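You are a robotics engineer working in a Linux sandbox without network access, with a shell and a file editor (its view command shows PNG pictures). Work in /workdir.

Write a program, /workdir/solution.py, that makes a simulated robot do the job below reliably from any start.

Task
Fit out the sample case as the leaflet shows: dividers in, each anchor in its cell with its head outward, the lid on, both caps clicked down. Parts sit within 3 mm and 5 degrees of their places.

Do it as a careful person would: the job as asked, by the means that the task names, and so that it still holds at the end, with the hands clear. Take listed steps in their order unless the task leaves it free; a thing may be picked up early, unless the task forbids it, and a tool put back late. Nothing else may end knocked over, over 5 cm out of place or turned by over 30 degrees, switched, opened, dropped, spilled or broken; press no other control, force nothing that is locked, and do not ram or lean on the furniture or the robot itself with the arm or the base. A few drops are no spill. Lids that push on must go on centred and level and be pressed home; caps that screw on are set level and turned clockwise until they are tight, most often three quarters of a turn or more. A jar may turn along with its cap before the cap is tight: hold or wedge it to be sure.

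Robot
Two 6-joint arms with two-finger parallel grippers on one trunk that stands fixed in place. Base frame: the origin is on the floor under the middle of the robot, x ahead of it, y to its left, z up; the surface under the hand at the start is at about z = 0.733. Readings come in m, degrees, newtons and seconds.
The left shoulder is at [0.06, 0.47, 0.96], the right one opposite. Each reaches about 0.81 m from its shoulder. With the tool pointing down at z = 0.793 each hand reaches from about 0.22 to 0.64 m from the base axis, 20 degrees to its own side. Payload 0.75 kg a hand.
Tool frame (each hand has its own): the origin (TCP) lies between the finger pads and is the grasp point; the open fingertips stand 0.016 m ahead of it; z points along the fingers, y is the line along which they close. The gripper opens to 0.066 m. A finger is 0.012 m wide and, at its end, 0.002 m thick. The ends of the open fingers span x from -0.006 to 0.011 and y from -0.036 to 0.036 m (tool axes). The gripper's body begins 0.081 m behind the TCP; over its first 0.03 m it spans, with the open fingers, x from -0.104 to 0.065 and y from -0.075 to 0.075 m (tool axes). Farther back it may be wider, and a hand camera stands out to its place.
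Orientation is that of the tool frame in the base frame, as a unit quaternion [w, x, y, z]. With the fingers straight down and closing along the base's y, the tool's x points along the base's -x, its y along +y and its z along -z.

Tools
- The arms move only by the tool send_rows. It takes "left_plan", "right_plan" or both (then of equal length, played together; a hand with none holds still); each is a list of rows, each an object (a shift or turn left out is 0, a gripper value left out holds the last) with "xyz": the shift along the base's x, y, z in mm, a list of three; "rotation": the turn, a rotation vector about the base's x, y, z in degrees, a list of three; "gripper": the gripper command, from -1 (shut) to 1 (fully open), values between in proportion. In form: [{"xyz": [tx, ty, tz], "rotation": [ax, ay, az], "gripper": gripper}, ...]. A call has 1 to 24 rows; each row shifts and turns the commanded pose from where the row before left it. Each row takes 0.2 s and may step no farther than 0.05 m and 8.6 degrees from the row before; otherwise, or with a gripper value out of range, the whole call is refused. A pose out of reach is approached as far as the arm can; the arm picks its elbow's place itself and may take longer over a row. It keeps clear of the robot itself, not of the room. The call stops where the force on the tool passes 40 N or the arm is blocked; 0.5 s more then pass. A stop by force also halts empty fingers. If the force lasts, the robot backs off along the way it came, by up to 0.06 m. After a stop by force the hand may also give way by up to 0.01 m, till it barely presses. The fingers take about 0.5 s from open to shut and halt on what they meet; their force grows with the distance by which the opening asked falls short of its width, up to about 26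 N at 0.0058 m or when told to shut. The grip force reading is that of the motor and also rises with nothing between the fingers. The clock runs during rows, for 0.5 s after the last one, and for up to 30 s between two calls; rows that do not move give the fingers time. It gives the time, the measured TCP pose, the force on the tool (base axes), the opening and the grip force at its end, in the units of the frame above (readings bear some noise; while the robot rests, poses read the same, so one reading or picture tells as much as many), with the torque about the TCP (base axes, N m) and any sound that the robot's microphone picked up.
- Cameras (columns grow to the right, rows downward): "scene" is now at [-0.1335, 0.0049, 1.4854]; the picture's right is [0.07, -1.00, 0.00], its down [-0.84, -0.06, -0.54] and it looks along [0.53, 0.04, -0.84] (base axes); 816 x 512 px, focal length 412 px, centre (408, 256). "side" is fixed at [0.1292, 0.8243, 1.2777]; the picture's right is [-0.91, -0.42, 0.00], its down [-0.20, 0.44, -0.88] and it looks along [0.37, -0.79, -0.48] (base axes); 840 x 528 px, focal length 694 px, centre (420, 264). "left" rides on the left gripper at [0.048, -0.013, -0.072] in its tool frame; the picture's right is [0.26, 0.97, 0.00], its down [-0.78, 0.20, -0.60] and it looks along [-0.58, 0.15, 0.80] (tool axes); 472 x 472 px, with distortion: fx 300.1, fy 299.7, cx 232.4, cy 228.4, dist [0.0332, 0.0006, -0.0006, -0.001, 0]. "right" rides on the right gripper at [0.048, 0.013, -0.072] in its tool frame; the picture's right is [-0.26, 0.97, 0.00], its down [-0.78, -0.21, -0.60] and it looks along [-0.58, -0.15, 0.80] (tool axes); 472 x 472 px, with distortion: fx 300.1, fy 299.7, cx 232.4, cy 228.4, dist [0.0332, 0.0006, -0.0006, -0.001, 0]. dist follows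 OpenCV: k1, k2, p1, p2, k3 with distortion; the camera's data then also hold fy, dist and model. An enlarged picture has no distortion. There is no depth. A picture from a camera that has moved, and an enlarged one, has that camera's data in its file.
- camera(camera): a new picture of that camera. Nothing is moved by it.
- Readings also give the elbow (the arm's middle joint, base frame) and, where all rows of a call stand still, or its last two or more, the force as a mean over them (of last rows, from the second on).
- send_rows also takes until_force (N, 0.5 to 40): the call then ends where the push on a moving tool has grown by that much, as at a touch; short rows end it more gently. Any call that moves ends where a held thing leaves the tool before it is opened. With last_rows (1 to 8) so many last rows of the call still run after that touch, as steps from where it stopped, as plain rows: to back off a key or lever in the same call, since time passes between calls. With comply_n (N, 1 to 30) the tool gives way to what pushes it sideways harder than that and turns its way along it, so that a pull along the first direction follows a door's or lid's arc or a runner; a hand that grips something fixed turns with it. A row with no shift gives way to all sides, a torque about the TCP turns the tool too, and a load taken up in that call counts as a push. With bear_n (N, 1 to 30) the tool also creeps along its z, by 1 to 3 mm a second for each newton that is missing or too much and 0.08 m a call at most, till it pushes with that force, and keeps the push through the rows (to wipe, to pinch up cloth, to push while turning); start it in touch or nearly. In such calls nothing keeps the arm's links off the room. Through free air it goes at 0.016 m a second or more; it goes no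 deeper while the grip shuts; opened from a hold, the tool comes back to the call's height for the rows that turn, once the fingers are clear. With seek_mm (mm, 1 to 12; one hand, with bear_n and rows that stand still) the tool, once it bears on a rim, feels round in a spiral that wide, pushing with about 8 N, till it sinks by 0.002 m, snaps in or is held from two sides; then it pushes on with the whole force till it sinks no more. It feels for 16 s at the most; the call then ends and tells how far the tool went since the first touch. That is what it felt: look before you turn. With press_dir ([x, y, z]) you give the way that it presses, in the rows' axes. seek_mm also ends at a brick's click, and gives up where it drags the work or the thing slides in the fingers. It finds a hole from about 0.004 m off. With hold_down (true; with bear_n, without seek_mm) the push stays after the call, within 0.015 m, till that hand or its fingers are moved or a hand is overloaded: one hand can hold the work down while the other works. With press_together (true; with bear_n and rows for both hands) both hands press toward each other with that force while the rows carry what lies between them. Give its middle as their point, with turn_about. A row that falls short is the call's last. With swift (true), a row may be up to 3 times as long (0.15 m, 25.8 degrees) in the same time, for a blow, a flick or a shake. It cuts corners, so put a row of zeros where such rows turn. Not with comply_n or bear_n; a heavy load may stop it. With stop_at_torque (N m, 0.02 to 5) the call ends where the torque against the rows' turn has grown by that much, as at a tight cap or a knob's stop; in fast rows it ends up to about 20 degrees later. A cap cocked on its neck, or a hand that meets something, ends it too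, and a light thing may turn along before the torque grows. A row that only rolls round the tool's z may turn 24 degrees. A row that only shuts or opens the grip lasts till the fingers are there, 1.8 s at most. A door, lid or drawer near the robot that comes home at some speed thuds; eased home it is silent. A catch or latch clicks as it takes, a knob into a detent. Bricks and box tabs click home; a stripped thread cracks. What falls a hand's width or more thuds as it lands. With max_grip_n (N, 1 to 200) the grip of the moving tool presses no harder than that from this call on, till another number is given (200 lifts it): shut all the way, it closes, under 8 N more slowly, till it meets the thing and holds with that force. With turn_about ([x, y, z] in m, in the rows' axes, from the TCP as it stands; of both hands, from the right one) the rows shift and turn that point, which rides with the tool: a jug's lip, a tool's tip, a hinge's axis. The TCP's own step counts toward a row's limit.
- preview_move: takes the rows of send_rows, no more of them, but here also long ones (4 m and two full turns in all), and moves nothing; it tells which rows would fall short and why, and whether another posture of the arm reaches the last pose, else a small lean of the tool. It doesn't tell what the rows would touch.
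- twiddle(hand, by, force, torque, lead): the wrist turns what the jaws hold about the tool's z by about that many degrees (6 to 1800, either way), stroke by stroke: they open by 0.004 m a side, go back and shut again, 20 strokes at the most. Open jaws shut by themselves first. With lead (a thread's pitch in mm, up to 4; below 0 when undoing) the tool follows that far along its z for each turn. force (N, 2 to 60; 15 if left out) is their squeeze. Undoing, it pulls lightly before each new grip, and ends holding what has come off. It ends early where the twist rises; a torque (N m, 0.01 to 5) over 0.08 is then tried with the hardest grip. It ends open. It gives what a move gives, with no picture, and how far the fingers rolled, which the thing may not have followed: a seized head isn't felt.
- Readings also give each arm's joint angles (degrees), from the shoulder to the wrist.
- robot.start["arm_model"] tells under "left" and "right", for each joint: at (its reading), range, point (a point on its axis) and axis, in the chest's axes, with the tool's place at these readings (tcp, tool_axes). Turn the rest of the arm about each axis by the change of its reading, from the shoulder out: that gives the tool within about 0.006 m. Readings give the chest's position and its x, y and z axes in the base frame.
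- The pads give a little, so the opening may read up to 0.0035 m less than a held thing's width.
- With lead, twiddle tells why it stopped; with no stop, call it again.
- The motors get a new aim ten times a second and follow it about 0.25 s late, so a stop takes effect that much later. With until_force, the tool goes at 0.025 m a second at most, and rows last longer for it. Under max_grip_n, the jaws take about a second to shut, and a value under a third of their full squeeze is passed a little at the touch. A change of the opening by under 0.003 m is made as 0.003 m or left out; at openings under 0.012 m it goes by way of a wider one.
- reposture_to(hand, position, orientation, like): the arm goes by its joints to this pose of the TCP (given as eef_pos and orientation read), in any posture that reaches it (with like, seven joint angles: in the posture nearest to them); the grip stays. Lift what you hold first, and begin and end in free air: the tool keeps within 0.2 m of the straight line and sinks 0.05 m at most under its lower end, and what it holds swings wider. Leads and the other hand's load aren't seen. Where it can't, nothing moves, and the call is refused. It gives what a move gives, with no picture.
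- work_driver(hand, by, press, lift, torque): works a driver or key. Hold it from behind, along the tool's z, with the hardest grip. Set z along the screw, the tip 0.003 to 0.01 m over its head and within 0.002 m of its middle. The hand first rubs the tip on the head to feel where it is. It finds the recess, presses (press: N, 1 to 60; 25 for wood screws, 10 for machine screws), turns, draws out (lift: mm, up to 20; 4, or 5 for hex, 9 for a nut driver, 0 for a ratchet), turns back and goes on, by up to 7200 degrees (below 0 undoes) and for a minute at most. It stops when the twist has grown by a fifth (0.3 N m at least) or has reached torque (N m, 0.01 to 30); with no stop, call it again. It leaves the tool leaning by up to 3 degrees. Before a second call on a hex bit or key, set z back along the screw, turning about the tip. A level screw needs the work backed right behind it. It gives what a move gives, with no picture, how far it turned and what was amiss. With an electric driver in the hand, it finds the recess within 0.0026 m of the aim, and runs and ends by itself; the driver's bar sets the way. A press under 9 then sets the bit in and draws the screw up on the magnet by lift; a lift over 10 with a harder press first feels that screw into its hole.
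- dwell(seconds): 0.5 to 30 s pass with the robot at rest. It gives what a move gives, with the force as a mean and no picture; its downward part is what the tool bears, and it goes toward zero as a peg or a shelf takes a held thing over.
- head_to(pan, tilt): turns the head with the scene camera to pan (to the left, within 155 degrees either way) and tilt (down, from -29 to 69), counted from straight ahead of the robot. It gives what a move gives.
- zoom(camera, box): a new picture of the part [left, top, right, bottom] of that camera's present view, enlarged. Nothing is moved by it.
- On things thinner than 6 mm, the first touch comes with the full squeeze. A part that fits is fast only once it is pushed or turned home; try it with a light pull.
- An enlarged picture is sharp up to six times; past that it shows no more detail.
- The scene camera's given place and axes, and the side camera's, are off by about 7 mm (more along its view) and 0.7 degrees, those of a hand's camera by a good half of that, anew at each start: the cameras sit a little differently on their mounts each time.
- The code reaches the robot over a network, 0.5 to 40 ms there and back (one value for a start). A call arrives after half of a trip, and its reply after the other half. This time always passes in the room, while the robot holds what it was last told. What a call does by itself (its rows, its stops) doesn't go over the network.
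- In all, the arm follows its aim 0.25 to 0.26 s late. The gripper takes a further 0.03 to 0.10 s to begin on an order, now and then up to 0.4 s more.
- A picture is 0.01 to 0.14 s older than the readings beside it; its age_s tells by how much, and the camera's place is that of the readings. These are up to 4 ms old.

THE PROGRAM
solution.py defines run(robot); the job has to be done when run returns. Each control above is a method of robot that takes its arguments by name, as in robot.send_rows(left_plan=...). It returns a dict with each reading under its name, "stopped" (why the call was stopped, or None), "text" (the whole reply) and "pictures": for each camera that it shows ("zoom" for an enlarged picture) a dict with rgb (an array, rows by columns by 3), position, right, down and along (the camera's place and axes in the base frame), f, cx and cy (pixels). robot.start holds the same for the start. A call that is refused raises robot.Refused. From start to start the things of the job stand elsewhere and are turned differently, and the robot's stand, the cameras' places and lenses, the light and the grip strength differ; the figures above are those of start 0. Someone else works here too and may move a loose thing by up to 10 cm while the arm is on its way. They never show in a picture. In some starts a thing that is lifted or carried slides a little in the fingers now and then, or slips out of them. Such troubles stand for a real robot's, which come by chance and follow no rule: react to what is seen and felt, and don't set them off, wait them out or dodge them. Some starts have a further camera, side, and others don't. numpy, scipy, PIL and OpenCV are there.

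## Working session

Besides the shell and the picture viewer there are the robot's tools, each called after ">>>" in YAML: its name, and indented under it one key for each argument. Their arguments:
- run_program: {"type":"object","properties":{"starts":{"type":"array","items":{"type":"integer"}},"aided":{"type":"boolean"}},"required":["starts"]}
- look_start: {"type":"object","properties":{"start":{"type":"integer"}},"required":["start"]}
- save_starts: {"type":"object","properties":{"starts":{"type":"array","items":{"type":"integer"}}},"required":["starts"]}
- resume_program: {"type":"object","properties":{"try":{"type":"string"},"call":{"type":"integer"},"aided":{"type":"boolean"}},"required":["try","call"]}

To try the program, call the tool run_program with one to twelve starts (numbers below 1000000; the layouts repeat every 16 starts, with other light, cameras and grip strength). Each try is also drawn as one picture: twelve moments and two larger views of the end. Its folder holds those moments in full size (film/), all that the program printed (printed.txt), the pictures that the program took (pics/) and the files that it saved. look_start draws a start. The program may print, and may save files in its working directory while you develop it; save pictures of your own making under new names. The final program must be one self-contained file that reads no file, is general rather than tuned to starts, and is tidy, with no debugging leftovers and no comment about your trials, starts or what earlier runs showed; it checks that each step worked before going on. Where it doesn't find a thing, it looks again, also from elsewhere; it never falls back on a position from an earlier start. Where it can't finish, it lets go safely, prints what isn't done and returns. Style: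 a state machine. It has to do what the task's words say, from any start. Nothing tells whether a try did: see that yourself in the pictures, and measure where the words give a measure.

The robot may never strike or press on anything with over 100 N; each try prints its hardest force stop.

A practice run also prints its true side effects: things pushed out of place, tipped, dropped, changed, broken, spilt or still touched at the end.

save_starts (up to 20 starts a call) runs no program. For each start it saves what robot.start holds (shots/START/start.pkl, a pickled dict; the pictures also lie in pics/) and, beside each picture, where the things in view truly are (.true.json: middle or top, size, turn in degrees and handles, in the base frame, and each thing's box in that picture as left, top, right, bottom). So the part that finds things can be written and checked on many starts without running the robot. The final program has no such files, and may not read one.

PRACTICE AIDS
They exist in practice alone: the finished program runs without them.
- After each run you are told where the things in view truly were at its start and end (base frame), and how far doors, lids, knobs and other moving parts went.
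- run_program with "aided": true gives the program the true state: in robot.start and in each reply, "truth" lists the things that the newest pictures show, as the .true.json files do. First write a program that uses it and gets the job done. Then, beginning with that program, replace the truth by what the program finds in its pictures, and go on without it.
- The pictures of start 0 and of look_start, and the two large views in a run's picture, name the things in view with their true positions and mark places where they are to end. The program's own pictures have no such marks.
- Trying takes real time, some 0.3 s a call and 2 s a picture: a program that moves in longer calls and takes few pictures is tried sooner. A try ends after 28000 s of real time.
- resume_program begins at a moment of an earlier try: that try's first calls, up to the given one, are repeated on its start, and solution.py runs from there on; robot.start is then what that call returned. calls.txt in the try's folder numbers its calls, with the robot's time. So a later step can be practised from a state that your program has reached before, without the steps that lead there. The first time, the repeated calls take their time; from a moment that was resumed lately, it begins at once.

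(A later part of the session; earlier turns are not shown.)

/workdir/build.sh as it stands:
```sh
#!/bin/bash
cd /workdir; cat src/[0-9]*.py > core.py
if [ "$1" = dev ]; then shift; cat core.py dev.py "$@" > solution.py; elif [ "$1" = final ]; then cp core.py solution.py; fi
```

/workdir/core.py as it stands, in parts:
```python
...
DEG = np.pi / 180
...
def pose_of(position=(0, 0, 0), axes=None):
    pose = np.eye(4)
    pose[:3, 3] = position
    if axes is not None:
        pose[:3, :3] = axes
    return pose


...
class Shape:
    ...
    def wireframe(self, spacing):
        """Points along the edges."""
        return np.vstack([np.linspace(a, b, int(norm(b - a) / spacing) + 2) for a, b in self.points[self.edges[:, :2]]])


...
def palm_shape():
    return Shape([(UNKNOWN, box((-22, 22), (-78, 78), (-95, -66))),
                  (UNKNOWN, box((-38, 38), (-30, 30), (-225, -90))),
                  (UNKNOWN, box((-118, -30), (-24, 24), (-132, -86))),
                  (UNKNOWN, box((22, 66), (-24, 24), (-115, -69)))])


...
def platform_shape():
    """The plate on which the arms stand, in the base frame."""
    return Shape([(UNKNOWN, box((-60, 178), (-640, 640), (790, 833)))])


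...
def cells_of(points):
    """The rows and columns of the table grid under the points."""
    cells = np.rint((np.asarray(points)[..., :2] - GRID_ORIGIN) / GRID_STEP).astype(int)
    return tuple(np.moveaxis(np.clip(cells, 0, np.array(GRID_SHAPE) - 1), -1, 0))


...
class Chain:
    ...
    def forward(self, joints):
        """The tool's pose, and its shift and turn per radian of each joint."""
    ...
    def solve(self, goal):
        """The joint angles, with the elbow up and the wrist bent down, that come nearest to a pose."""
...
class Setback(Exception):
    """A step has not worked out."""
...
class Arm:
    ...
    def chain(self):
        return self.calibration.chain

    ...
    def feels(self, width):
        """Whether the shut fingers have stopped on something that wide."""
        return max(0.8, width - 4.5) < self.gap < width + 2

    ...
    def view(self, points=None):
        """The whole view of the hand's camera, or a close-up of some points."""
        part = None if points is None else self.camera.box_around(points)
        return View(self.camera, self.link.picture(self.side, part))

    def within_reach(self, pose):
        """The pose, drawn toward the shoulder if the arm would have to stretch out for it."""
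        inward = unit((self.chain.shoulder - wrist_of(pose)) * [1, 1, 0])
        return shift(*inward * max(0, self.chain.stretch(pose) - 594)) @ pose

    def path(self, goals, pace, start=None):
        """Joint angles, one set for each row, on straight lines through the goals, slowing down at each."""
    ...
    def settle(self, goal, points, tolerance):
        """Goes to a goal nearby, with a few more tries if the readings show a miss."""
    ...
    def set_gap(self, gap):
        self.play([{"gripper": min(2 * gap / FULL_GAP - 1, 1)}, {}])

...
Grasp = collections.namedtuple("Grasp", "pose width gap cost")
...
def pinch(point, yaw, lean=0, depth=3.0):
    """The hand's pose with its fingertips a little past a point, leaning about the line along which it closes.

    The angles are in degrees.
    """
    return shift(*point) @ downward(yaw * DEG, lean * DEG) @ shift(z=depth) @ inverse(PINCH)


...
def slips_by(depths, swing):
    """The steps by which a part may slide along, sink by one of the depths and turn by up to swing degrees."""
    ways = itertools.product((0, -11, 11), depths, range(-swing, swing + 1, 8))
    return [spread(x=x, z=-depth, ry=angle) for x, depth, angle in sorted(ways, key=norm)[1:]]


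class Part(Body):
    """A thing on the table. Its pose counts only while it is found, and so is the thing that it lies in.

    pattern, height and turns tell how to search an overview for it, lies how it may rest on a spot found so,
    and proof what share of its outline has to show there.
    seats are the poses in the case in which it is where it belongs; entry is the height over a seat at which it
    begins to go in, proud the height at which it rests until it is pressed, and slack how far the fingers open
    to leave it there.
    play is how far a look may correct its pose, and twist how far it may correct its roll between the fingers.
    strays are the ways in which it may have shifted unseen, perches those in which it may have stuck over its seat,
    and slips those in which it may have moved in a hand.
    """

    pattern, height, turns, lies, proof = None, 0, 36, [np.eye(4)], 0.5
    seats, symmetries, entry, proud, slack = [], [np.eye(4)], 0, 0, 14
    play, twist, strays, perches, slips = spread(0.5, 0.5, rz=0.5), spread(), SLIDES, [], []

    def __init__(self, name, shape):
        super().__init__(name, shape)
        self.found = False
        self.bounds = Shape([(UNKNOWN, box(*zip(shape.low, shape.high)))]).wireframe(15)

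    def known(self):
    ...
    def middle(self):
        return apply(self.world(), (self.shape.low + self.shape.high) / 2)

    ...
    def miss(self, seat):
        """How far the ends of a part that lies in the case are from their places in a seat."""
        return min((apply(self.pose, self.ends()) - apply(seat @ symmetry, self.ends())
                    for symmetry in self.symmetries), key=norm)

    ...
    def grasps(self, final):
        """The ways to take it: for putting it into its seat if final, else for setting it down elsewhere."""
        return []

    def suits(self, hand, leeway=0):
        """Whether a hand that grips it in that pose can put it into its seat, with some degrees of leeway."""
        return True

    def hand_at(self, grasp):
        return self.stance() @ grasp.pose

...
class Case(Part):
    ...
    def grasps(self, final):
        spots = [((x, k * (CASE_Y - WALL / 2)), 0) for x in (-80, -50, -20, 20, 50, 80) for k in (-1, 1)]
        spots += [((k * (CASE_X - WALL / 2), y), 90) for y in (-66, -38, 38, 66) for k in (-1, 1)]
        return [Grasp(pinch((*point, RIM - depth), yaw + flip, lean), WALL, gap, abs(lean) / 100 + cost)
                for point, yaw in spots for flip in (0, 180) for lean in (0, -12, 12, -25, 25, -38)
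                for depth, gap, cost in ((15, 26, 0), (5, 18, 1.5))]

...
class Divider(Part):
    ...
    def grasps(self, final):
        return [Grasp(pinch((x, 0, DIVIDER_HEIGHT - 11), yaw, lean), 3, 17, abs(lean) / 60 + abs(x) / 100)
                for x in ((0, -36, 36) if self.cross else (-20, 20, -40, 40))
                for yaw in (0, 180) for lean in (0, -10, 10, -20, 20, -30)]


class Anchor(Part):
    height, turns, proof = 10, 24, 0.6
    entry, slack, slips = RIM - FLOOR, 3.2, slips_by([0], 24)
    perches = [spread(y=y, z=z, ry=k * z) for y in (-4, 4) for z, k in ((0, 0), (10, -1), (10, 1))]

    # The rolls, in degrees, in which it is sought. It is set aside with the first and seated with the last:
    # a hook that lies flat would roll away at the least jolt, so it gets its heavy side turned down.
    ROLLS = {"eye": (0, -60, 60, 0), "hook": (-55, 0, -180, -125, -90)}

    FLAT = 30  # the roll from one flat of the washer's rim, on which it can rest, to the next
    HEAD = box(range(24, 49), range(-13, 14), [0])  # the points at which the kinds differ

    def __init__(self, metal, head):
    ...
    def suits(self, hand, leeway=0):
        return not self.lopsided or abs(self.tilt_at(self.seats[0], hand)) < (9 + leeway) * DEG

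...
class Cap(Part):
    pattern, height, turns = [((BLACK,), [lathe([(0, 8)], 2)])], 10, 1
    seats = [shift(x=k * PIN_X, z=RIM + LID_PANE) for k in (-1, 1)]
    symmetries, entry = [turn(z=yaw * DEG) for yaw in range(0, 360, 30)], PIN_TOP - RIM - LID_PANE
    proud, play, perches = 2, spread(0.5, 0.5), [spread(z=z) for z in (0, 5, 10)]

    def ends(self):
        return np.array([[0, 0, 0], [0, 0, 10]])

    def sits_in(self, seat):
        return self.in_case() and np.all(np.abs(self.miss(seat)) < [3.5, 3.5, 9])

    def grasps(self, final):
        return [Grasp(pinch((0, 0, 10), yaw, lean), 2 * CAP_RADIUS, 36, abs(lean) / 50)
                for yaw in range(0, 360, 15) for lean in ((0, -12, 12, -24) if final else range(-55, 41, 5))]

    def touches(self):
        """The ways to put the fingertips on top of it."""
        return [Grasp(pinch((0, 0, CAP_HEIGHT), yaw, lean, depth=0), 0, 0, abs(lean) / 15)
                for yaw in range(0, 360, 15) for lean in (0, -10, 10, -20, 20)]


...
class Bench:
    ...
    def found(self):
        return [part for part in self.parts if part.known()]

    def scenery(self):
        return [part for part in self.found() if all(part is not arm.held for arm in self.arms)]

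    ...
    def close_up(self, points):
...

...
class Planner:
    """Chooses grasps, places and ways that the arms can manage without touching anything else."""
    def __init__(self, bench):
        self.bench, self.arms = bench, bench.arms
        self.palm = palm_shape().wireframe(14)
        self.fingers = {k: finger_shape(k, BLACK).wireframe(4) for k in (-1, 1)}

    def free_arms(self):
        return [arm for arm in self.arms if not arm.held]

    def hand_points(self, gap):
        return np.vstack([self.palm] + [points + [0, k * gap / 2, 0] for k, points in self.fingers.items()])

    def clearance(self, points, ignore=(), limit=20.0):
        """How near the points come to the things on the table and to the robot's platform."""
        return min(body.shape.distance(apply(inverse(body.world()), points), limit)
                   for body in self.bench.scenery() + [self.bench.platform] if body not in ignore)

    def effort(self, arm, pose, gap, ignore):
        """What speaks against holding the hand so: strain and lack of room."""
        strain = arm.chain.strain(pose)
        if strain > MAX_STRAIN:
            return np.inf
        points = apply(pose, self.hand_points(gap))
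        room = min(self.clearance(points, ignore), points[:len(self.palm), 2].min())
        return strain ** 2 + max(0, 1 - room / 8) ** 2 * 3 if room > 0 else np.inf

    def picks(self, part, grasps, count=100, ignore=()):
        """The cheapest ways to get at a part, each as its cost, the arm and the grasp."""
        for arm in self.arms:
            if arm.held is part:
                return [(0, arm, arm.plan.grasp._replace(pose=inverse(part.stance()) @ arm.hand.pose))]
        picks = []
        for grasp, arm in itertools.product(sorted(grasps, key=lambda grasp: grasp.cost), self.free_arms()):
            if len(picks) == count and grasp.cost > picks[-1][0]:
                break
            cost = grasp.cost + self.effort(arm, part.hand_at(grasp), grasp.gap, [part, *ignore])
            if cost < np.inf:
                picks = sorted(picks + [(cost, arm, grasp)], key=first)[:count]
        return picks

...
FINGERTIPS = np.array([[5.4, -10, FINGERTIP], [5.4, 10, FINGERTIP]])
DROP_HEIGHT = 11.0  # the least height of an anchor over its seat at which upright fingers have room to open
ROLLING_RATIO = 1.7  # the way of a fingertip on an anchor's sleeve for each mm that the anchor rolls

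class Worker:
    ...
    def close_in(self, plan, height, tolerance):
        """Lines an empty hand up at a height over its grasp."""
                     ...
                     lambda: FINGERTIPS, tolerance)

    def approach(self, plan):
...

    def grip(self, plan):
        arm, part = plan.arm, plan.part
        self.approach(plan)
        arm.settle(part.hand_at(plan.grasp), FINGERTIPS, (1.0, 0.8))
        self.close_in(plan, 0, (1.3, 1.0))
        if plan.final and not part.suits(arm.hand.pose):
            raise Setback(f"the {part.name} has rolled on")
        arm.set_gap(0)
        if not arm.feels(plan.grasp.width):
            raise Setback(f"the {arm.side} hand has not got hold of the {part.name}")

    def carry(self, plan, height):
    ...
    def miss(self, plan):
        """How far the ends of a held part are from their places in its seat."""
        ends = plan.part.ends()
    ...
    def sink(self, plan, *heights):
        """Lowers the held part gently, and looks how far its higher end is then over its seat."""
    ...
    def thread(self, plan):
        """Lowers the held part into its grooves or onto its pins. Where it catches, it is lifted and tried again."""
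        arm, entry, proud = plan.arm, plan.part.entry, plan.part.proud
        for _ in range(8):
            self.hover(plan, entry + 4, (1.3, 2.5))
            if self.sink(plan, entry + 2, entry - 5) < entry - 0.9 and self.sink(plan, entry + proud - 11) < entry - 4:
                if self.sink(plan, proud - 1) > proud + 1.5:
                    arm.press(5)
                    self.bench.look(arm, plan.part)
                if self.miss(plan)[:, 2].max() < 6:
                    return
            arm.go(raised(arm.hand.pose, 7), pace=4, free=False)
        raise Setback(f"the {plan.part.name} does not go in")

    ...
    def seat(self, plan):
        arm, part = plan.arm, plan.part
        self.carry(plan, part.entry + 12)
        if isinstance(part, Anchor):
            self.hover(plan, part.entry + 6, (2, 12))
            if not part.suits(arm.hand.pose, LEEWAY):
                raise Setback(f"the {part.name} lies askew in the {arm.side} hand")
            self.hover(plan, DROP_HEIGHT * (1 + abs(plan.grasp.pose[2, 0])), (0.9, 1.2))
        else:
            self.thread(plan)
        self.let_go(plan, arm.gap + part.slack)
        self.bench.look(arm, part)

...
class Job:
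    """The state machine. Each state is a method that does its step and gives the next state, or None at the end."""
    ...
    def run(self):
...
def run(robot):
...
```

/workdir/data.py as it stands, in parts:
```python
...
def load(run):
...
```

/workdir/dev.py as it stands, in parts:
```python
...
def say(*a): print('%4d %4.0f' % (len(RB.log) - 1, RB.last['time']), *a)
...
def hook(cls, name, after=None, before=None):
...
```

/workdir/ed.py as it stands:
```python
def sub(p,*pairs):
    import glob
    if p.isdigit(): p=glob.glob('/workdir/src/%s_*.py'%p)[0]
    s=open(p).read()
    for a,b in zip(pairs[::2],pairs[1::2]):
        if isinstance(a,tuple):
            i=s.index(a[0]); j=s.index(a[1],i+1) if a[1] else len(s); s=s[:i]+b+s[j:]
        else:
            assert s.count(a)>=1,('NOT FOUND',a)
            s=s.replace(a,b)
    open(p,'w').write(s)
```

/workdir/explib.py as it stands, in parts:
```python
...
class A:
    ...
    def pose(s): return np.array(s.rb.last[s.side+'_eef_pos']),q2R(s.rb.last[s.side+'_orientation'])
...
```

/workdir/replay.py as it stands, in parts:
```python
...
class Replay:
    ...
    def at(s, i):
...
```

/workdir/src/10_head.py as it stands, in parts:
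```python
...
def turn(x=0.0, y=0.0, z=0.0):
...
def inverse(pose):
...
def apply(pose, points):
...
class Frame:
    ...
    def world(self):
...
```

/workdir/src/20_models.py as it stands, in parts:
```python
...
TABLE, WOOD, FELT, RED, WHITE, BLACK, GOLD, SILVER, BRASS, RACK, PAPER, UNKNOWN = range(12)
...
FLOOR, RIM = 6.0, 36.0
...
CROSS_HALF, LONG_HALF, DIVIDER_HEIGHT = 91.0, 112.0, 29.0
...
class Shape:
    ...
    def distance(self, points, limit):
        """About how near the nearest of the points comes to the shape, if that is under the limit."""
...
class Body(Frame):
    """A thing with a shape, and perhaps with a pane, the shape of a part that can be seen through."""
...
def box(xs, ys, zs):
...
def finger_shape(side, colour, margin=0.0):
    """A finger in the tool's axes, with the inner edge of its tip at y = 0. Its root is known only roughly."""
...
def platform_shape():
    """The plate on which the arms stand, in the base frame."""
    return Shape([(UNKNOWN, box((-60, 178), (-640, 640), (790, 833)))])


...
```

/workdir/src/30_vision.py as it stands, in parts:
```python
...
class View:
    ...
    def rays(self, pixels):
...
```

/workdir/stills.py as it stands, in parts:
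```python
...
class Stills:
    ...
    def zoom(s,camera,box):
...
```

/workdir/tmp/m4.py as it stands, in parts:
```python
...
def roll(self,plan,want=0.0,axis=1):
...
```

```bash
cd /workdir && grep -n "def finger_shape" -A12 src/20_models.py; cat > tmp/e1.py <<'E'
from ed import sub
sub('40','''class Overview:
''','''class Beyond:
    """Stands in for the shape of what shows past the edges of the table, given by its cells."""

    pieces = []

    def __init__(self, table):
        self.table = table

    def hit(self, origin, rays):
        depth = origin[2] / np.maximum(-rays[:, 2], 1e-3)
        return np.where(self.table[cells_of(origin + rays * depth[:, None])], np.inf, depth + 5), np.full(len(rays), UNKNOWN)


class Overview:
''')
sub('40','''        return np.where(self.table[cells_of(origin + rays * depth[:, None])], np.inf, depth + 5), np.full(len(rays), UNKNOWN)
''','''        on_table = self.table[cells_of(origin + rays * depth[:, None])]
        return np.where(on_table, np.inf, 2 * depth), np.full(len(rays), UNKNOWN)
''')
sub('80','''        return self.found() + [self.platform] + [body for arm in self.arms for body in arm.bodies]
''','''        floor = [Body("floor", Beyond(self.table))] * self.levelled
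        return self.found() + floor + [self.platform] + [body for arm in self.arms for body in arm.bodies]
''')
E
PYTHONPATH=. ./py tmp/e1.py; cat > tmp/x1.py <<'E'
class Stop(Exception): pass
def _clear(self, points, ignore=(), limit=20.0):
    return min(body.shape.distance(apply(inverse(body.world()), points), limit) + 10*(body is self.bench.platform)
                   for body in self.bench.scenery() + [self.bench.platform] if body not in ignore)
Planner.clearance=_clear
def _g(s,r,p):
    if p.part.name=='cross divider':
        a=p.arm; pts=apply(a.hand.pose,box((-60,60),(-90,90),(-150,20)))
        B.close_up(pts); B.arms[0].view(pts)
        if 'side' in RB.start['pictures']:
            q=RB.start['pictures']['side']; d=np.array(RB.last[a.side+'_eef_pos'])+[0,0,.06]-q['position']; u=q['cx']+q['f']*(d@q['right'])/(d@q['along']); v=q['cy']+q['f']*(d@q['down'])/(d@q['along'])
            RB.zoom(camera='side',box=[int(u-90),int(v-60),int(u+90),int(v+60)])
        say('PICS')
hook(Worker,'grip',after=_g)
def _s(s,r,p): raise Stop
hook(Worker,'seat',after=_s)
def _f(s,r):
    raise Stop
hook(Job,'search',after=_f)
def main(rb):
    try: Job(rb).run()
    except Stop: pass
E
./build.sh dev tmp/common.py tmp/x1.py
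```

```text
181:def finger_shape(side, colour, margin=0.0):
182-    """A finger in the tool's axes, with the inner edge of its tip at y = 0. Its root is known only roughly."""
183-    def solid(sections, margin):
184-        return np.vstack([box((x0 - margin, x1 + margin), (side * (y0 - margin), side * (y1 + margin)), [FINGERTIP - h])
185-                          for h, x0, x1, y0, y1 in sections])
186-
187-    sections = [(-margin, 0.5, 10.4, 0.0, 2.0), (52, -18.3, 20.8, 5.2, 24.6), (62, -31, 26, 6.0, 31),
188-                (80, -31, 26, 7.5, 31)]
189-    if margin:
190-        return Shape([(colour, solid(sections, margin))])
191-    return Shape([(colour, solid(sections[:2], 0)), (UNKNOWN, solid([(49, *sections[1][1:]), sections[1]], 1.5))])
192-
193-
```

>>> run_program:
  starts: [167,169]
  aided: true

```text
start 167: the program ran to its end; ended at 664 s after 493 calls; force stops 0; side effects: none; picture: runs/056_start167/film.png
truly, at the start (base frame, m): wooden sample case middle [0.551, -0.008, 0.747], turned 84.0 degrees; red cross divider middle [0.251, -0.327, 0.746], turned -100.0 degrees; white long divider middle [0.276, -0.332, 0.746], turned -100.0 degrees; white long divider middle [0.302, -0.337, 0.746], turned -100.0 degrees; white long divider middle [0.327, -0.341, 0.746], turned -100.0 degrees; white long divider middle [0.353, -0.346, 0.746], turned -100.0 degrees; gold countersunk anchor middle [0.556, 0.351, 0.732], turned 73.0 degrees; gold stud anchor middle [0.403, 0.199, 0.732], turned 84.0 degrees; gold dome anchor middle [0.672, 0.346, 0.733], turned -112.0 degrees; gold hook anchor middle [0.458, 0.212, 0.733], turned 86.0 degrees; gold eye anchor middle [0.33, 0.272, 0.733], turned 107.0 degrees; silver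 countersunk anchor middle [0.434, 0.336, 0.732], turned -113.0 degrees; silver stud anchor middle [0.644, 0.21, 0.732], turned 63.0 degrees; silver dome anchor middle [0.326, 0.153, 0.733], turned -73.0 degrees; silver hook anchor middle [0.568, 0.205, 0.733], turned -86.0 degrees; silver eye anchor middle [0.497, 0.359, 0.733], turned 80.0 degrees
truly, at the end (base frame, m): wooden sample case middle [0.359, 0.041, 0.747], turned 84.0 degrees; red cross divider middle [0.359, 0.041, 0.743], turned 174.0 degrees; white long divider middle [0.276, -0.332, 0.746], turned -100.0 degrees; white long divider middle [0.301, -0.337, 0.746], turned -100.0 degrees; white long divider middle [0.327, -0.342, 0.746], turned -100.0 degrees; white long divider middle [0.352, -0.346, 0.746], turned -100.0 degrees; gold countersunk anchor middle [0.556, 0.351, 0.732], turned 73.0 degrees; gold stud anchor middle [0.447, 0.23, 0.732], turned -5.0 degrees; gold dome anchor middle [0.672, 0.346, 0.733], turned -112.0 degrees; gold hook anchor middle [0.364, 0.401, 0.733], turned -61.0 degrees; gold eye anchor middle [0.33, 0.272, 0.733], turned 107.0 degrees; silver countersunk anchor middle [0.434, 0.336, 0.732], turned -113.0 degrees; silver stud anchor middle [0.644, 0.21, 0.732], turned 63.0 degrees; silver dome anchor middle [0.436, 0.48, 0.733], turned -42.0 degrees; silver hook anchor middle [0.568, 0.205, 0.733], turned -86.0 degrees; silver eye anchor middle [0.497, 0.359, 0.733], turned 80.0 degrees

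start 169: the program ran to its end; ended at 384 s after 292 calls; force stops 0; side effects: none; picture: runs/056_start169/film.png
truly, at the start (base frame, m): wooden sample case middle [0.464, 0.019, 0.747], turned -87.0 degrees; red cross divider middle [0.295, -0.313, 0.745], turned -91.0 degrees; white long divider middle [0.321, -0.313, 0.745], turned -91.0 degrees; white long divider middle [0.347, -0.314, 0.745], turned -91.0 degrees; white long divider middle [0.373, -0.314, 0.745], turned -91.0 degrees; white long divider middle [0.399, -0.314, 0.745], turned -91.0 degrees; gold countersunk anchor middle [0.588, 0.348, 0.731], turned 99.0 degrees; gold stud anchor middle [0.342, 0.225, 0.732], turned 96.0 degrees; gold dome anchor middle [0.655, 0.364, 0.732], turned -95.0 degrees; gold hook anchor middle [0.416, 0.243, 0.733], turned 97.0 degrees; gold eye anchor middle [0.339, 0.366, 0.733], turned 91.0 degrees; silver countersunk anchor middle [0.229, 0.305, 0.731], turned -90.0 degrees; silver stud anchor middle [0.6, 0.221, 0.732], turned 114.0 degrees; silver dome anchor middle [0.291, 0.202, 0.732], turned -81.0 degrees; silver hook anchor middle [0.472, 0.228, 0.733], turned -85.0 degrees; silver eye anchor middle [0.518, 0.294, 0.733], turned 97.0 degrees
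truly, at the end (base frame, m): wooden sample case middle [0.351, 0.028, 0.747], turned -87.0 degrees; red cross divider middle [0.351, 0.028, 0.742], turned 3.0 degrees; white long divider middle [0.321, -0.313, 0.745], turned -91.0 degrees; white long divider middle [0.347, -0.314, 0.745], turned -91.0 degrees; white long divider middle [0.373, -0.314, 0.745], turned -91.0 degrees; white long divider middle [0.399, -0.315, 0.745], turned -91.0 degrees; gold countersunk anchor middle [0.588, 0.348, 0.731], turned 99.0 degrees; gold stud anchor middle [0.427, 0.358, 0.732], turned 126.0 degrees; gold dome anchor middle [0.655, 0.364, 0.732], turned -95.0 degrees; gold hook anchor middle [0.416, 0.243, 0.733], turned 97.0 degrees; gold eye anchor middle [0.339, 0.366, 0.733], turned 91.0 degrees; silver countersunk anchor middle [0.229, 0.305, 0.731], turned -90.0 degrees; silver stud anchor middle [0.6, 0.221, 0.732], turned 114.0 degrees; silver dome anchor middle [0.318, 0.257, 0.732], turned -51.0 degrees; silver hook anchor middle [0.472, 0.228, 0.733], turned -85.0 degrees; silver eye anchor middle [0.518, 0.294, 0.733], turned 97.0 degrees
```

```bash
cd /workdir; grep -v " go " runs/056_start167/printed.txt | grep -v "look" | cut -c1-170 | sed 's/  */ /g' | head -40; grep -v " go \|look\|gap\|sink" runs/056_start169/printed.txt | cut -c1-140 | head -20; cat pics.py
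```

```text
 26 15 SURVEY missing [] case [543. -10.] 84 False 84.0
 83 130 SURVEY missing [] case [543. -10.] 84 True 84.0
 83 130 ASIDE gold hook anchor left [451. 211. 11.] [-17. -25.] [360. 400. 11.] roll 0
 94 149 gap 0 -> 13.3 33.7
 106 174 gap 23.8 -> 23.9 0.1
 109 176 LAID gold hook anchor [-0.8 0.4 0.8 -0. -0.1 0.1]
 109 176 ASIDE gold stud anchor left [396. 199. 10.] [4. 0.] [440. 230. 10.] roll -0
 126 205 gap 0 -> 13.3 32.9
 136 220 gap 30.0 -> 30.0 0.1
 139 222 LAID gold stud anchor [ 0.1 -0.5 -0. 0.1 0. 0.8]
 139 222 ASIDE silver dome anchor left [318. 153. 10.] [-4. 0.] [430. 480. 10.] roll 0
 154 243 gap 0 -> 13.3 32.9
 164 256 gap 30.0 -> 30.4 0.0
 167 258 LAID silver dome anchor [ 1.4 1. -0.1 0. 0. 0.3]
 167 258 ASIDE first cap left [309. 47. 9.] [-0. 0.] [330. 470. 0.] roll 0
 182 278 gap 0 -> 18.6 32.4
 192 292 gap 36 -> 35.7 0.0
 195 294 LAID first cap [-0.8 -0.7 -0. 0. -0. -0. ]
 205 299 SURVEY missing [] case [543. -10.] 84 True 84.0
 205 299 SLIDE left [21. 92. 35.] 11 [(543.0, -10.0, 84), (353.0, 40.0, 84)]
 219 320 gap 0 -> 7.6 33.1
 243 347 gap 26 -> 25.5 0.1
 257 356 SURVEY missing [] case [351. 40.] 84 True 84.0
 257 356 SEAT cross divider right [ 0. -0.] roll -0
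Setback: the right arm stopped: out of reach.
 282 393 SURVEY missing [] case [351. 40.] 84 True 84.0
 282 393 SEAT cross divider right [-0. -0.] roll -0
Setback: the right arm stopped: out of reach.
 319 442 SURVEY missing [] case [351. 40.] 84 True 84.0
 319 442 SEAT cross divider right [-0. -0.] roll -0
Setback: the right arm stopped: out of reach.
 342 476 SURVEY missing [] case [351. 40.] 84 True 84.0
 342 476 SEAT cross divider right [-0. -0.] roll -0
Setback: the right arm stopped: out of reach.
 377 522 SURVEY missing [] case [351. 40.] 84 True 84.0
 377 522 SEAT cross divider right [-0. -0.] roll -0
Setback: the right arm stopped: out of reach.
 407 562 SURVEY missing [] case [351. 40.] 84 True 84.0
 407 562 SEAT cross divider right [-0. -0.] roll -0
 437 604 gap 0 -> 1.9 32.8
  26   15 SURVEY missing [] case [466.  21.] 93 False -87.0
  83  134 SURVEY missing [] case [466.  21.] -87 True -87.0
  83  134 ASIDE gold stud anchor left [343. 226.  10.] [4. 0.] [430. 360.  10.] roll -0
 107  165 LAID gold stud anchor [ 0.5  0.5 -0.  -0.  -0.  -0.1]
 107  165 ASIDE silver dome anchor left [292. 204.  10.] [-4.  0.] [320. 260.  10.] roll 0
 128  191 LAID silver dome anchor [ 0.4 -0.5 -0.  -0.  -0.  -0.2]
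 128  191 ASIDE second cap right [339. -32.   9.] [ 0. -0.] [ 470. -200.    0.] roll 0
Setback: the case is not where it was.
 146  215 SURVEY missing [] case [473. -37.] -87 True -87.0
 146  215 ASIDE second cap right [339. -32.   9.] [ 0. -0.] [ 460. -230.    0.] roll 0
 179  260 LAID second cap [ 0.9  0.2 -0.   0.   0.  -0. ]
 190  267 SURVEY missing [] case [473. -37.] -86 True -87.0
 190  267 SLIDE left [-58. -92.  33.] 11 [(473.0, -37.0, -86), (353.0, 30.0, -86)]
 243  332 SURVEY missing [] case [354.  30.] -87 True -87.0
 243  332 SEAT cross divider right [-0.  0.] roll -0
 259  351 PICS
 292  384 SEATED cross divider [ 0.  -0.4 -0.   0.3 -0.4  0. ] true [ 0.   0.  -0.5] roll -0
 292  384 END wall 375 cpu 79


import sys,data,subprocess
log,P=data.load('runs/'+sys.argv[1]); P={o['i']:o for o in P}
k=[k for k in P[min(P)] if 'file' in k or 'path' in k][0]
fs=[P[int(i)][k] for i in sys.argv[4:] if int(i) in P]
subprocess.run(['./py','mont.py','tmp/m.png',sys.argv[2],sys.argv[3],*fs])
```

```bash
cd /workdir && ./py - <<'E'
import pickle,numpy as np
log=pickle.load(open('runs/056_start167/log.pkl','rb'))
for i,(n,k,o) in enumerate(log):
    if 'out of reach' in o['text']:
        print(i,[l for l in o['text'].split('\n') if 'out of reach' in l], o['right_eef_pos'], o['right_joint angles'])
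log=pickle.load(open('runs/053_start162/log.pkl','rb'))
for i,(n,k,o) in enumerate(log):
    if 'out of reach' in o['text']:
        print(i,[l for l in o['text'].split('\n') if 'out of reach' in l], o['left_eef_pos'], o['left_joint angles'])
print(log[0][2]['arm_model']['right']['range'])
E
grep -n "PICS" runs/056_start167/printed.txt; grep " go " runs/056_start167/printed.txt | awk '$1>257 && $1<283' | sed 's/  */ /g'; ./py pics.py 056_start167 3 0.75 438 439 440
```

```text
270 ["right hand out of reach, approached as far as the arm can: row 2 (row 2: the arm would meet the robot's body; short by 0.003 m and 0.0 degrees)"] [0.2437, -0.3636, 0.7635] [30.1, 9.8, 0.0, 150.4, -0.1, 19.4, 127.8]
307 ["right hand out of reach, approached as far as the arm can: row 2 (row 2: the arm would meet the robot's body; short by 0.004 m and 1.0 degrees)"] [0.2436, -0.364, 0.7629] [30.4, 9.9, 0.0, 150.4, -1.2, 19.6, 128.9]
330 ["right hand out of reach, approached as far as the arm can: row 1 (row 1: the arm would meet the robot's body; short by 0.005 m and 1.0 degrees)"] [0.246, -0.3617, 0.7636] [30.3, 10.0, 0.0, 149.9, -0.2, 19.8, 127.8]
365 ["right hand out of reach, approached as far as the arm can: row 2 (row 2: the arm would meet the robot's body; short by 0.003 m and 0.0 degrees)"] [0.2441, -0.3643, 0.7631] [30.2, 9.9, 0.0, 150.3, -1.0, 19.7, 127.9]
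395 ["right hand out of reach, approached as far as the arm can: row 1 (row 1: the arm would meet the robot's body; short by 0.004 m and 0.0 degrees)"] [0.2431, -0.3639, 0.763] [30.2, 10.0, 0.0, 150.3, 0.0, 19.8, 128.0]
746 ['left hand out of reach, approached as far as the arm can: row 2 (row 2: joint 2 at its end (1 is at the shoulder); short by 0.003 m and 0.0 degrees)'] [0.7023, 0.1638, 0.7456] [23.9, 70.5, 0.0, 40.3, 11.2, 29.5, -99.9]
[[-175.0, 175.0], [-104.0, 70.0], [0.0, 0.0], [2.0, 178.0], [-175.0, 175.0], [-105.0, 126.0], [-175.0, 175.0]]
271: 440  604 PICS
 258 361 go [ 290. -519. 304.] miss [-0.4 -0.3 -0.2 -0.1 0.2 -0. ]
 260 371 go [ 231. -367. 72.] miss [ 0.4 -0.1 -1.1 -0.4 0.4 0.1]
 263 374 go [ 231. -367. 40.] miss [-1.8 -1. 2. -0.2 0.4 -0.3]
 264 376 go [ 231. -367. 40.] miss [-0.7 -1. 2. -0.1 0.2 -0.1]
 265 377 go [ 231. -367. 40.] miss [-0.7 -1. 2. -0.1 0.2 -0.1]
 266 378 go [ 231. -367. 40.] miss [-0.4 -1. 1.5 -0.2 0.1 -0.1]
 269 380 go [ 231. -367. 40.] miss [-0.4 -0.3 1.7 -0.1 0.1 0.1]
 271 383 go [ 230. -367. 77.] miss [ 5.4 1.7 3.6 0.1 -0.8 0.2]
 273 393 go [ 290. -520. 300.] miss [4.2 2.7 0.6 0.1 1.2 0.3]
```

View /workdir/tmp/m.png

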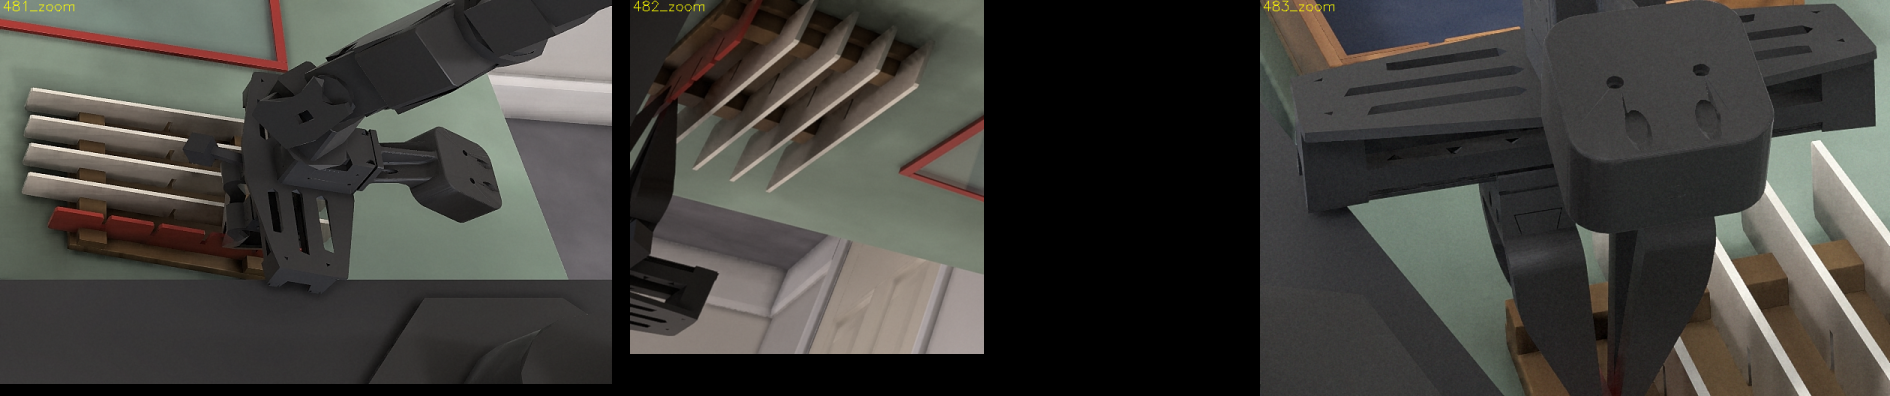

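```bash
cd /workdir && sed -n 85,130p src/50_chain.py; cat > tmp/t70.py <<'E'
import pickle,numpy as np
from core import *
log=pickle.load(open('runs/056_start167/log.pkl','rb')); palm=palm_shape().wireframe(14); S=platform_shape()
for i,(n,k,o) in enumerate(log):
    if n=='send_rows' and 257<i<440 and o['right_eef_pos'][2]<0.77:
        p=pose_of(np.array(o['right_eef_pos'])*1000,Rotation.from_quat(np.roll(o['right_orientation'],-1)).as_matrix()); q=apply(p,palm)
        print(i,p[:3,3],(np.arcsin(p[2,:2])/DEG).round(1),round(S.distance(q,20),1),q[q[:,0].argmin()].round(),'out' if 'out of reach' in o['text'] else '')
E
./py tmp/t70.py | awk 'NR<14 || /out/'
```

```text
        if self.stretch(pose) > 601:
            return 1 + (self.stretch(pose) - 590) / 30
        joints = self.solve(pose)
        room = np.minimum(joints - self.limits[:, 0], self.limits[:, 1] - joints) / DEG
        return max(0.0, (self.stretch(pose) - 520) / 70, 1 + (JOINT_MARGINS - room).max() / 12,
                   (abs(joints[3]) / DEG - 65) / 20, (28 - joints[4] / DEG) / 14)


class Calibration:
    """Learns an arm's true chain from the poses in which its hand was seen."""

    PRIOR = np.r_[np.array([1, 1.1, 1.2, 2, 1.8, 2.8]) * DEG, spread(10, 10, 8, 0.2, 0.2, 0.7), 2, 1, 1]
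    NOISE = spread(1.2, 1.2, 1.2, 0.25, 0.25, 0.25)

    def __init__(self, chain):
        self.given, self.sightings = chain, []
        self.errors, self.covariance = np.zeros(15), np.diag(self.PRIOR ** 2)
        self.chain = chain.adjusted(self.errors)

    def predict(self, joints):
        """The hand's pose, and its shift and turn per unit of each error."""
        pose, rates = self.chain.forward(joints)
        base = np.eye(6)
        base[:3, 3:] = np.cross(np.eye(3), pose[:3, 3]).T
        return pose, np.hstack([rates, base, np.vstack([pose[:3, :3], np.zeros((3, 3))])])

    def doubt(self, joints):
        """The covariance of the predicted pose."""
        rates = self.predict(joints)[1]
        return rates @ self.covariance @ rates.T + np.diag(self.NOISE ** 2)

    def learn(self, joints, pose, covariance):
        self.sightings = [s for s in self.sightings if norm(s[0] - joints) > 8 * DEG][-50:]
        self.sightings.append((joints, pose, np.linalg.inv(covariance + np.diag(self.NOISE ** 2))))
        for _ in range(3):
            matrix, vector = np.diag(1 / self.PRIOR ** 2), -self.errors / self.PRIOR ** 2
            for at, seen, weight in self.sightings:
                predicted, rates = self.predict(at)
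                miss = difference(seen, predicted)
                weight = weight / np.sqrt(1 + miss @ weight @ miss / 16)
                matrix, vector = matrix + rates.T @ weight @ rates, vector + rates.T @ weight @ miss
            self.covariance = np.linalg.inv(matrix)
            self.errors = self.errors + self.covariance @ vector
            self.chain = self.given.adjusted(self.errors)


263 [ 242.7 -364.3  763.9] [-0.1  0.1] -3.2 [ 162. -376.  859.] 
264 [ 243.8 -364.3  763.9] [0.  0.3] -3.5 [ 163. -376.  858.] 
265 [ 243.8 -364.3  763.9] [0.  0.3] -3.5 [ 163. -376.  858.] 
266 [ 244.1 -364.2  763.4] [-0.1  0.4] -4.2 [ 163. -376.  858.] 
269 [ 244.1 -364.1  763.4] [-0.1  0.4] -4.2 [ 163. -375.  858.] 
270 [ 243.7 -363.6  763.5] [0.2 0.3] -4.0 [ 163. -375.  858.] out
292 [ 244.  -363.   763.6] [-0.5  0.4] -4.1 [ 163. -374.  858.] 
293 [ 243.7 -363.1  763.5] [-0.5  0.2] -3.9 [ 163. -374.  858.] 
294 [ 243.7 -363.1  763.5] [-0.5  0.2] -3.9 [ 163. -374.  858.] 
295 [ 243.7 -363.1  763.5] [-0.5  0.2] -3.9 [ 163. -374.  858.] 
298 [ 242.9 -363.4  763.3] [-0.5  0. ] -3.9 [ 163. -375.  829.] 
299 [ 242.9 -363.4  763.3] [-0.5  0. ] -3.9 [ 163. -375.  829.] 
300 [ 242.9 -363.4  763.3] [-0.5  0. ] -3.9 [ 163. -375.  829.] 
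307 [ 243.6 -364.   762.9] [-0.3  0.3] -4.7 [ 163. -375.  858.] out
330 [ 246.  -361.7  763.6] [0.1 0.2] -3.8 [ 165. -374.  858.] out
365 [ 244.1 -364.3  763.1] [-0.3  0.3] -4.5 [ 164. -376.  858.] out
395 [ 243.1 -363.9  763. ] [-0.2  0. ] -4.1 [ 163. -375.  829.] out
```

```bash
cd /workdir && cat > tmp/e1.py <<'E'
from ed import sub
sub('20','(790, 833)','(790, 830)')
sub('70','''    begins to go in, proud the height at which it rests until it is pressed, and slack how far the fingers open
    to leave it there.''','''    begins to go in, drop the height from which it may fall into it, and slack how far the fingers open for that.''',
'entry, proud, slack','entry, drop, slack','proud, play, perches = 2,','drop, play, perches = 5,',
'''        return [Grasp(pinch((x, 0, DIVIDER_HEIGHT - 11), yaw, lean), 3, 17, abs(lean) / 60 + abs(x) / 100)
                for x in ((0, -36, 36) if self.cross else (-20, 20, -40, 40))
                for yaw in (0, 180) for lean in (0, -10, 10, -20, 20, -30)]
''','''        return [Grasp(pinch((x, 0, DIVIDER_HEIGHT - depth), yaw, lean), 3, 17, cost + abs(lean) / 60 + abs(x) / 100)
                for x in ((0, -36, 36) if self.cross else (-20, 20, -40, 40))
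                for yaw in (0, 180) for lean in (0, -10, 10, -20, 20, -30)
                for depth, cost in ((11, 0), (7, 0.6), (4, 1.4))]
''',
'''    entry, slack, slips = RIM - FLOOR, 3.2, slips_by([0], 24)
''','''    entry, slack, slips = RIM - FLOOR, 3.2, slips_by([0], 24)
    drop = 11.0  # any deeper in a cell, upright fingers have no room to open
''')
sub('88','''DROP_HEIGHT = 11.0  # the least height of an anchor over its seat at which upright fingers have room to open
''','','DROP_HEIGHT * (1','part.drop * (1',
'arm, entry, proud = plan.arm, plan.part.entry, plan.part.proud','arm, entry, drop = plan.arm, plan.part.entry, plan.part.drop',
'entry + proud - 11','entry + drop - 11','self.sink(plan, proud - 1) > proud + 1.5','self.sink(plan, drop - 1) > drop + 1.5',
'if self.miss(plan)[:, 2].max() < 6:','if self.miss(plan)[:, 2].max() < 6.5:',
'''        self.approach(plan)
        arm.settle(part.hand_at(plan.grasp), FINGERTIPS, (1.0, 0.8))
        self.close_in(plan, 0, (1.3, 1.0))
        if plan.final and not part.suits(arm.hand.pose):
            raise Setback(f"the {part.name} has rolled on")
        arm.set_gap(0)
        if not arm.feels(plan.grasp.width):
            raise Setback(f"the {arm.side} hand has not got hold of the {part.name}")
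''','''        with self.planner.trying(plan):
            self.approach(plan)
            arm.settle(part.hand_at(plan.grasp), FINGERTIPS, (1.0, 0.8))
            self.close_in(plan, 0, (1.3, 1.0))
            if plan.final and not part.suits(arm.hand.pose):
                raise Setback(f"the {part.name} has rolled on")
            arm.set_gap(0)
            if not arm.feels(plan.grasp.width):
                raise Setback(f"the {arm.side} hand has not got hold of the {part.name}")
''')
sub('85','''        self.fingers = {k: finger_shape(k, BLACK).wireframe(4) for k in (-1, 1)}
''','''        self.fingers = {k: finger_shape(k, BLACK).wireframe(4) for k in (-1, 1)}
        self.failures = collections.Counter()

    @contextlib.contextmanager
    def trying(self, plan):
        """Notes if a grasp meets with a setback, so that others get their turn."""
        try:
            yield
        except Setback:
            self.failures[plan.arm, plan.part, plan.grasp.pose.tobytes()] += 1
            raise
''','''        points = apply(pose, self.hand_points(gap))
        room = min(self.clearance(points, ignore), points[:len(self.palm), 2].min())
''','''        points, platform = apply(pose, self.hand_points(gap)), self.bench.platform
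        room = min(self.clearance(points, [*ignore, platform]), points[:len(self.palm), 2].min(),
                   platform.shape.distance(apply(arm.as_read(pose), self.palm), 20))
''','''            cost = grasp.cost + self.effort(arm, part.hand_at(grasp), grasp.gap, [part, *ignore])
''','''            cost = (grasp.cost + self.failures[arm, part, grasp.pose.tobytes()] / 2
                    + self.effort(arm, part.hand_at(grasp), grasp.gap, [part, *ignore]))
''')
sub('60','''    def within_reach(self, pose):
''','''    def as_read(self, pose):
        """Where in the base frame the robot takes a hand to be that is truly at a pose."""
        return self.drive.chain.forward(self.chain.solve(pose))[0]

    def within_reach(self, pose):
''')
E
PYTHONPATH=. ./py tmp/e1.py; ./build.sh; cat > tmp/t69.py <<'E'
import sys; sys.path.insert(0,'/workdir')
from replay import *
R=Replay('runs/053_start167'); b=R.at(262); P=Planner(b); d=b.dividers[0]; arm=b.arms[1]
for c,a,g in P.picks(d,d.grasps(True))[:6]: print(round(c,2),g.pose[:3,3],g.cost)
R=Replay('runs/056_start169'); b=R.at(290); b.arms[1].plan=None; P=Planner(b); d=b.anchors[-1]; print(d.middle())
for f in (True,False):
  for c,a,g in P.picks(d,d.grasps(f))[:3]: print(f,round(c,2),g.pose[:3,3],g.cost,np.arcsin(d.hand_at(g)[2,:2])/DEG)
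E
./py tmp/t69.py; cat tmp/t19.py; awk 'length>120{print FILENAME": "FNR": "$0}' src/*
```

```text
1.55 [-45.52   0.    28.37] 0.6933333333333334
1.72 [-5.4  0.  38. ] 1.4
1.74 [ 5.4 -0.  38. ] 1.4
1.77 [-45.52   0.    32.37] 1.2933333333333334
1.85 [-35.37  -0.    32.06] 0.6933333333333334
2.04 [-5.4  0.  35. ] 0.6
[230.61 306.39   9.55]
True 1.0 [-5.4   6.75 11.69] 1.0 [ 2.98 29.96]
True 1.0 [ 5.4   6.75 11.69] 1.0 [ -2.98 -29.96]
True 1.09 [-3.22  7.09 12.28] 1.09 [-4.81 29.96]
False 1.0 [-5.4   6.75 11.69] 1.0 [ 2.98 29.96]
False 1.0 [ 5.4   6.75 11.69] 1.0 [ -2.98 -29.96]
False 1.06 [-3.96  7.   12.12] 1.06 [-2.22 29.96]
import sys,time; sys.path.insert(0,'.')
from core import *; from mock import Mock; from multiprocessing import Pool
np.set_printoptions(precision=0,suppress=True)
def lean(P): return '%d/%d'%(np.arcsin(P[2,0])/DEG,np.arcsin(P[2,1])/DEG)
def T(f,*a):
    try: return f(*a)
    except Setback: return None
def job(n):
    m=Mock(n); link=Link(m); b=m.b; b.arms=[Arm(link,s) for s in ('left','right')]; b.table=m.table; b.platform=m.extra[0]; p=Planner(b); t=time.time(); o=[]
    def aside(part,way,seats=None):
        if seats is None:
            seats=part.seats
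            if isinstance(part,Cap): k=1 if part.middle()[1]>=max(c.middle()[1] for c in b.caps) else -1; seats=[max(seats,key=lambda s:k*(way[-1]@s)[1,3])]
        pl=T(p.aside_plan,part,way)
        if not pl: o.append('NO-ASIDE %s %s'%(part.name,part.middle())); return
        H=part.hand_at(pl.grasp); o.append('aside[%s %s %s %.1f>%s]'%(part.name[:9],part.middle()[:2],lean(H),pl.arm.chain.strain(H),pl.target[:2,3]) if len(way)==1 else '+'); part.place(part.hand_for(pl.target,H,False)@inverse(H)@part.world()); return True
    for k in range(3):
        way,bl=p.case_way()
        if len(way)==1: break
        o.append('case %s %d -> %s %d str %d'%(way[0][:2,3],yaw_of(way[0])/DEG,way[-1][:2,3],yaw_of(way[-1])/DEG,p.case_stretch(way[-1])))
        for x in bl: aside(x,way)
        pl=T(p.case_plan,way)
        if not pl: o.append('NO CASE PLAN'); break
        o.append('%s %s %s %d;'%(pl.arm.side,pl.grasp.pose[:2,3],lean(pl.grasp.pose),len(pl.target))); b.case.pose=pl.target[-1]
    o.append('%.0fs\n   '%(time.time()-t)); used=[]
    for x in b.dividers+b.anchors+[b.lid]+b.caps:
        seats=[s for s in x.seats if not any(norm(s[:3,3]-u)<1 for u in used)]; pl=p.seat_plan(x)
        for _ in range(3):
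          if not pl and isinstance(x,(Anchor,Cap,Lid)) and aside(x,[b.case.pose],seats): pl=p.seat_plan(x)
        if not pl: o.append('FAIL '+x.name); continue
        H=x.hand_at(pl.grasp); s1,s2=10*pl.arm.chain.strain(H),10*pl.arm.chain.strain(x.hand_for(b.case.pose@pl.target,H,True)); o+=['%s:%s(%d,%d)'%(x.name[:9],lean(H),s1,s2)]*int(max(s1,s2)>8 or H[2,2]>-.85); x.pose,x.parent=pl.target,b.case; used.append(pl.target[:3,3])
    return '%d '%n+' '.join(o)+' %.0fs'%(time.time()-t)
for r in Pool(2).map(job,eval(sys.argv[1])): print(r.replace('.]',']').replace('. ',' '))
src/80_bench.py: 40:                 if not any(type(other) is type(part) and other.sits_in(seat) for other in self.kit if other is not part)]
src/80_bench.py: 126:         """Fits a part that is in the case. It is taken to rest at its seat's height unless it shows to be stuck higher."""
src/80_bench.py: 165:         """Fits a part that is not found yet from some poses. Gives the best share of its outline seen, and that pose."""
src/80_bench.py: 207:                 scores[row, column] = (share > anchor.proof) * (share - view.mismatch(anchor, Anchor.HEAD, self.bodies()))
src/85_plans.py: 231:                        @ moved(start, difference(goal, start) * np.repeat([t, t ** lag], 3)) for t in np.arange(11) / 10]
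```

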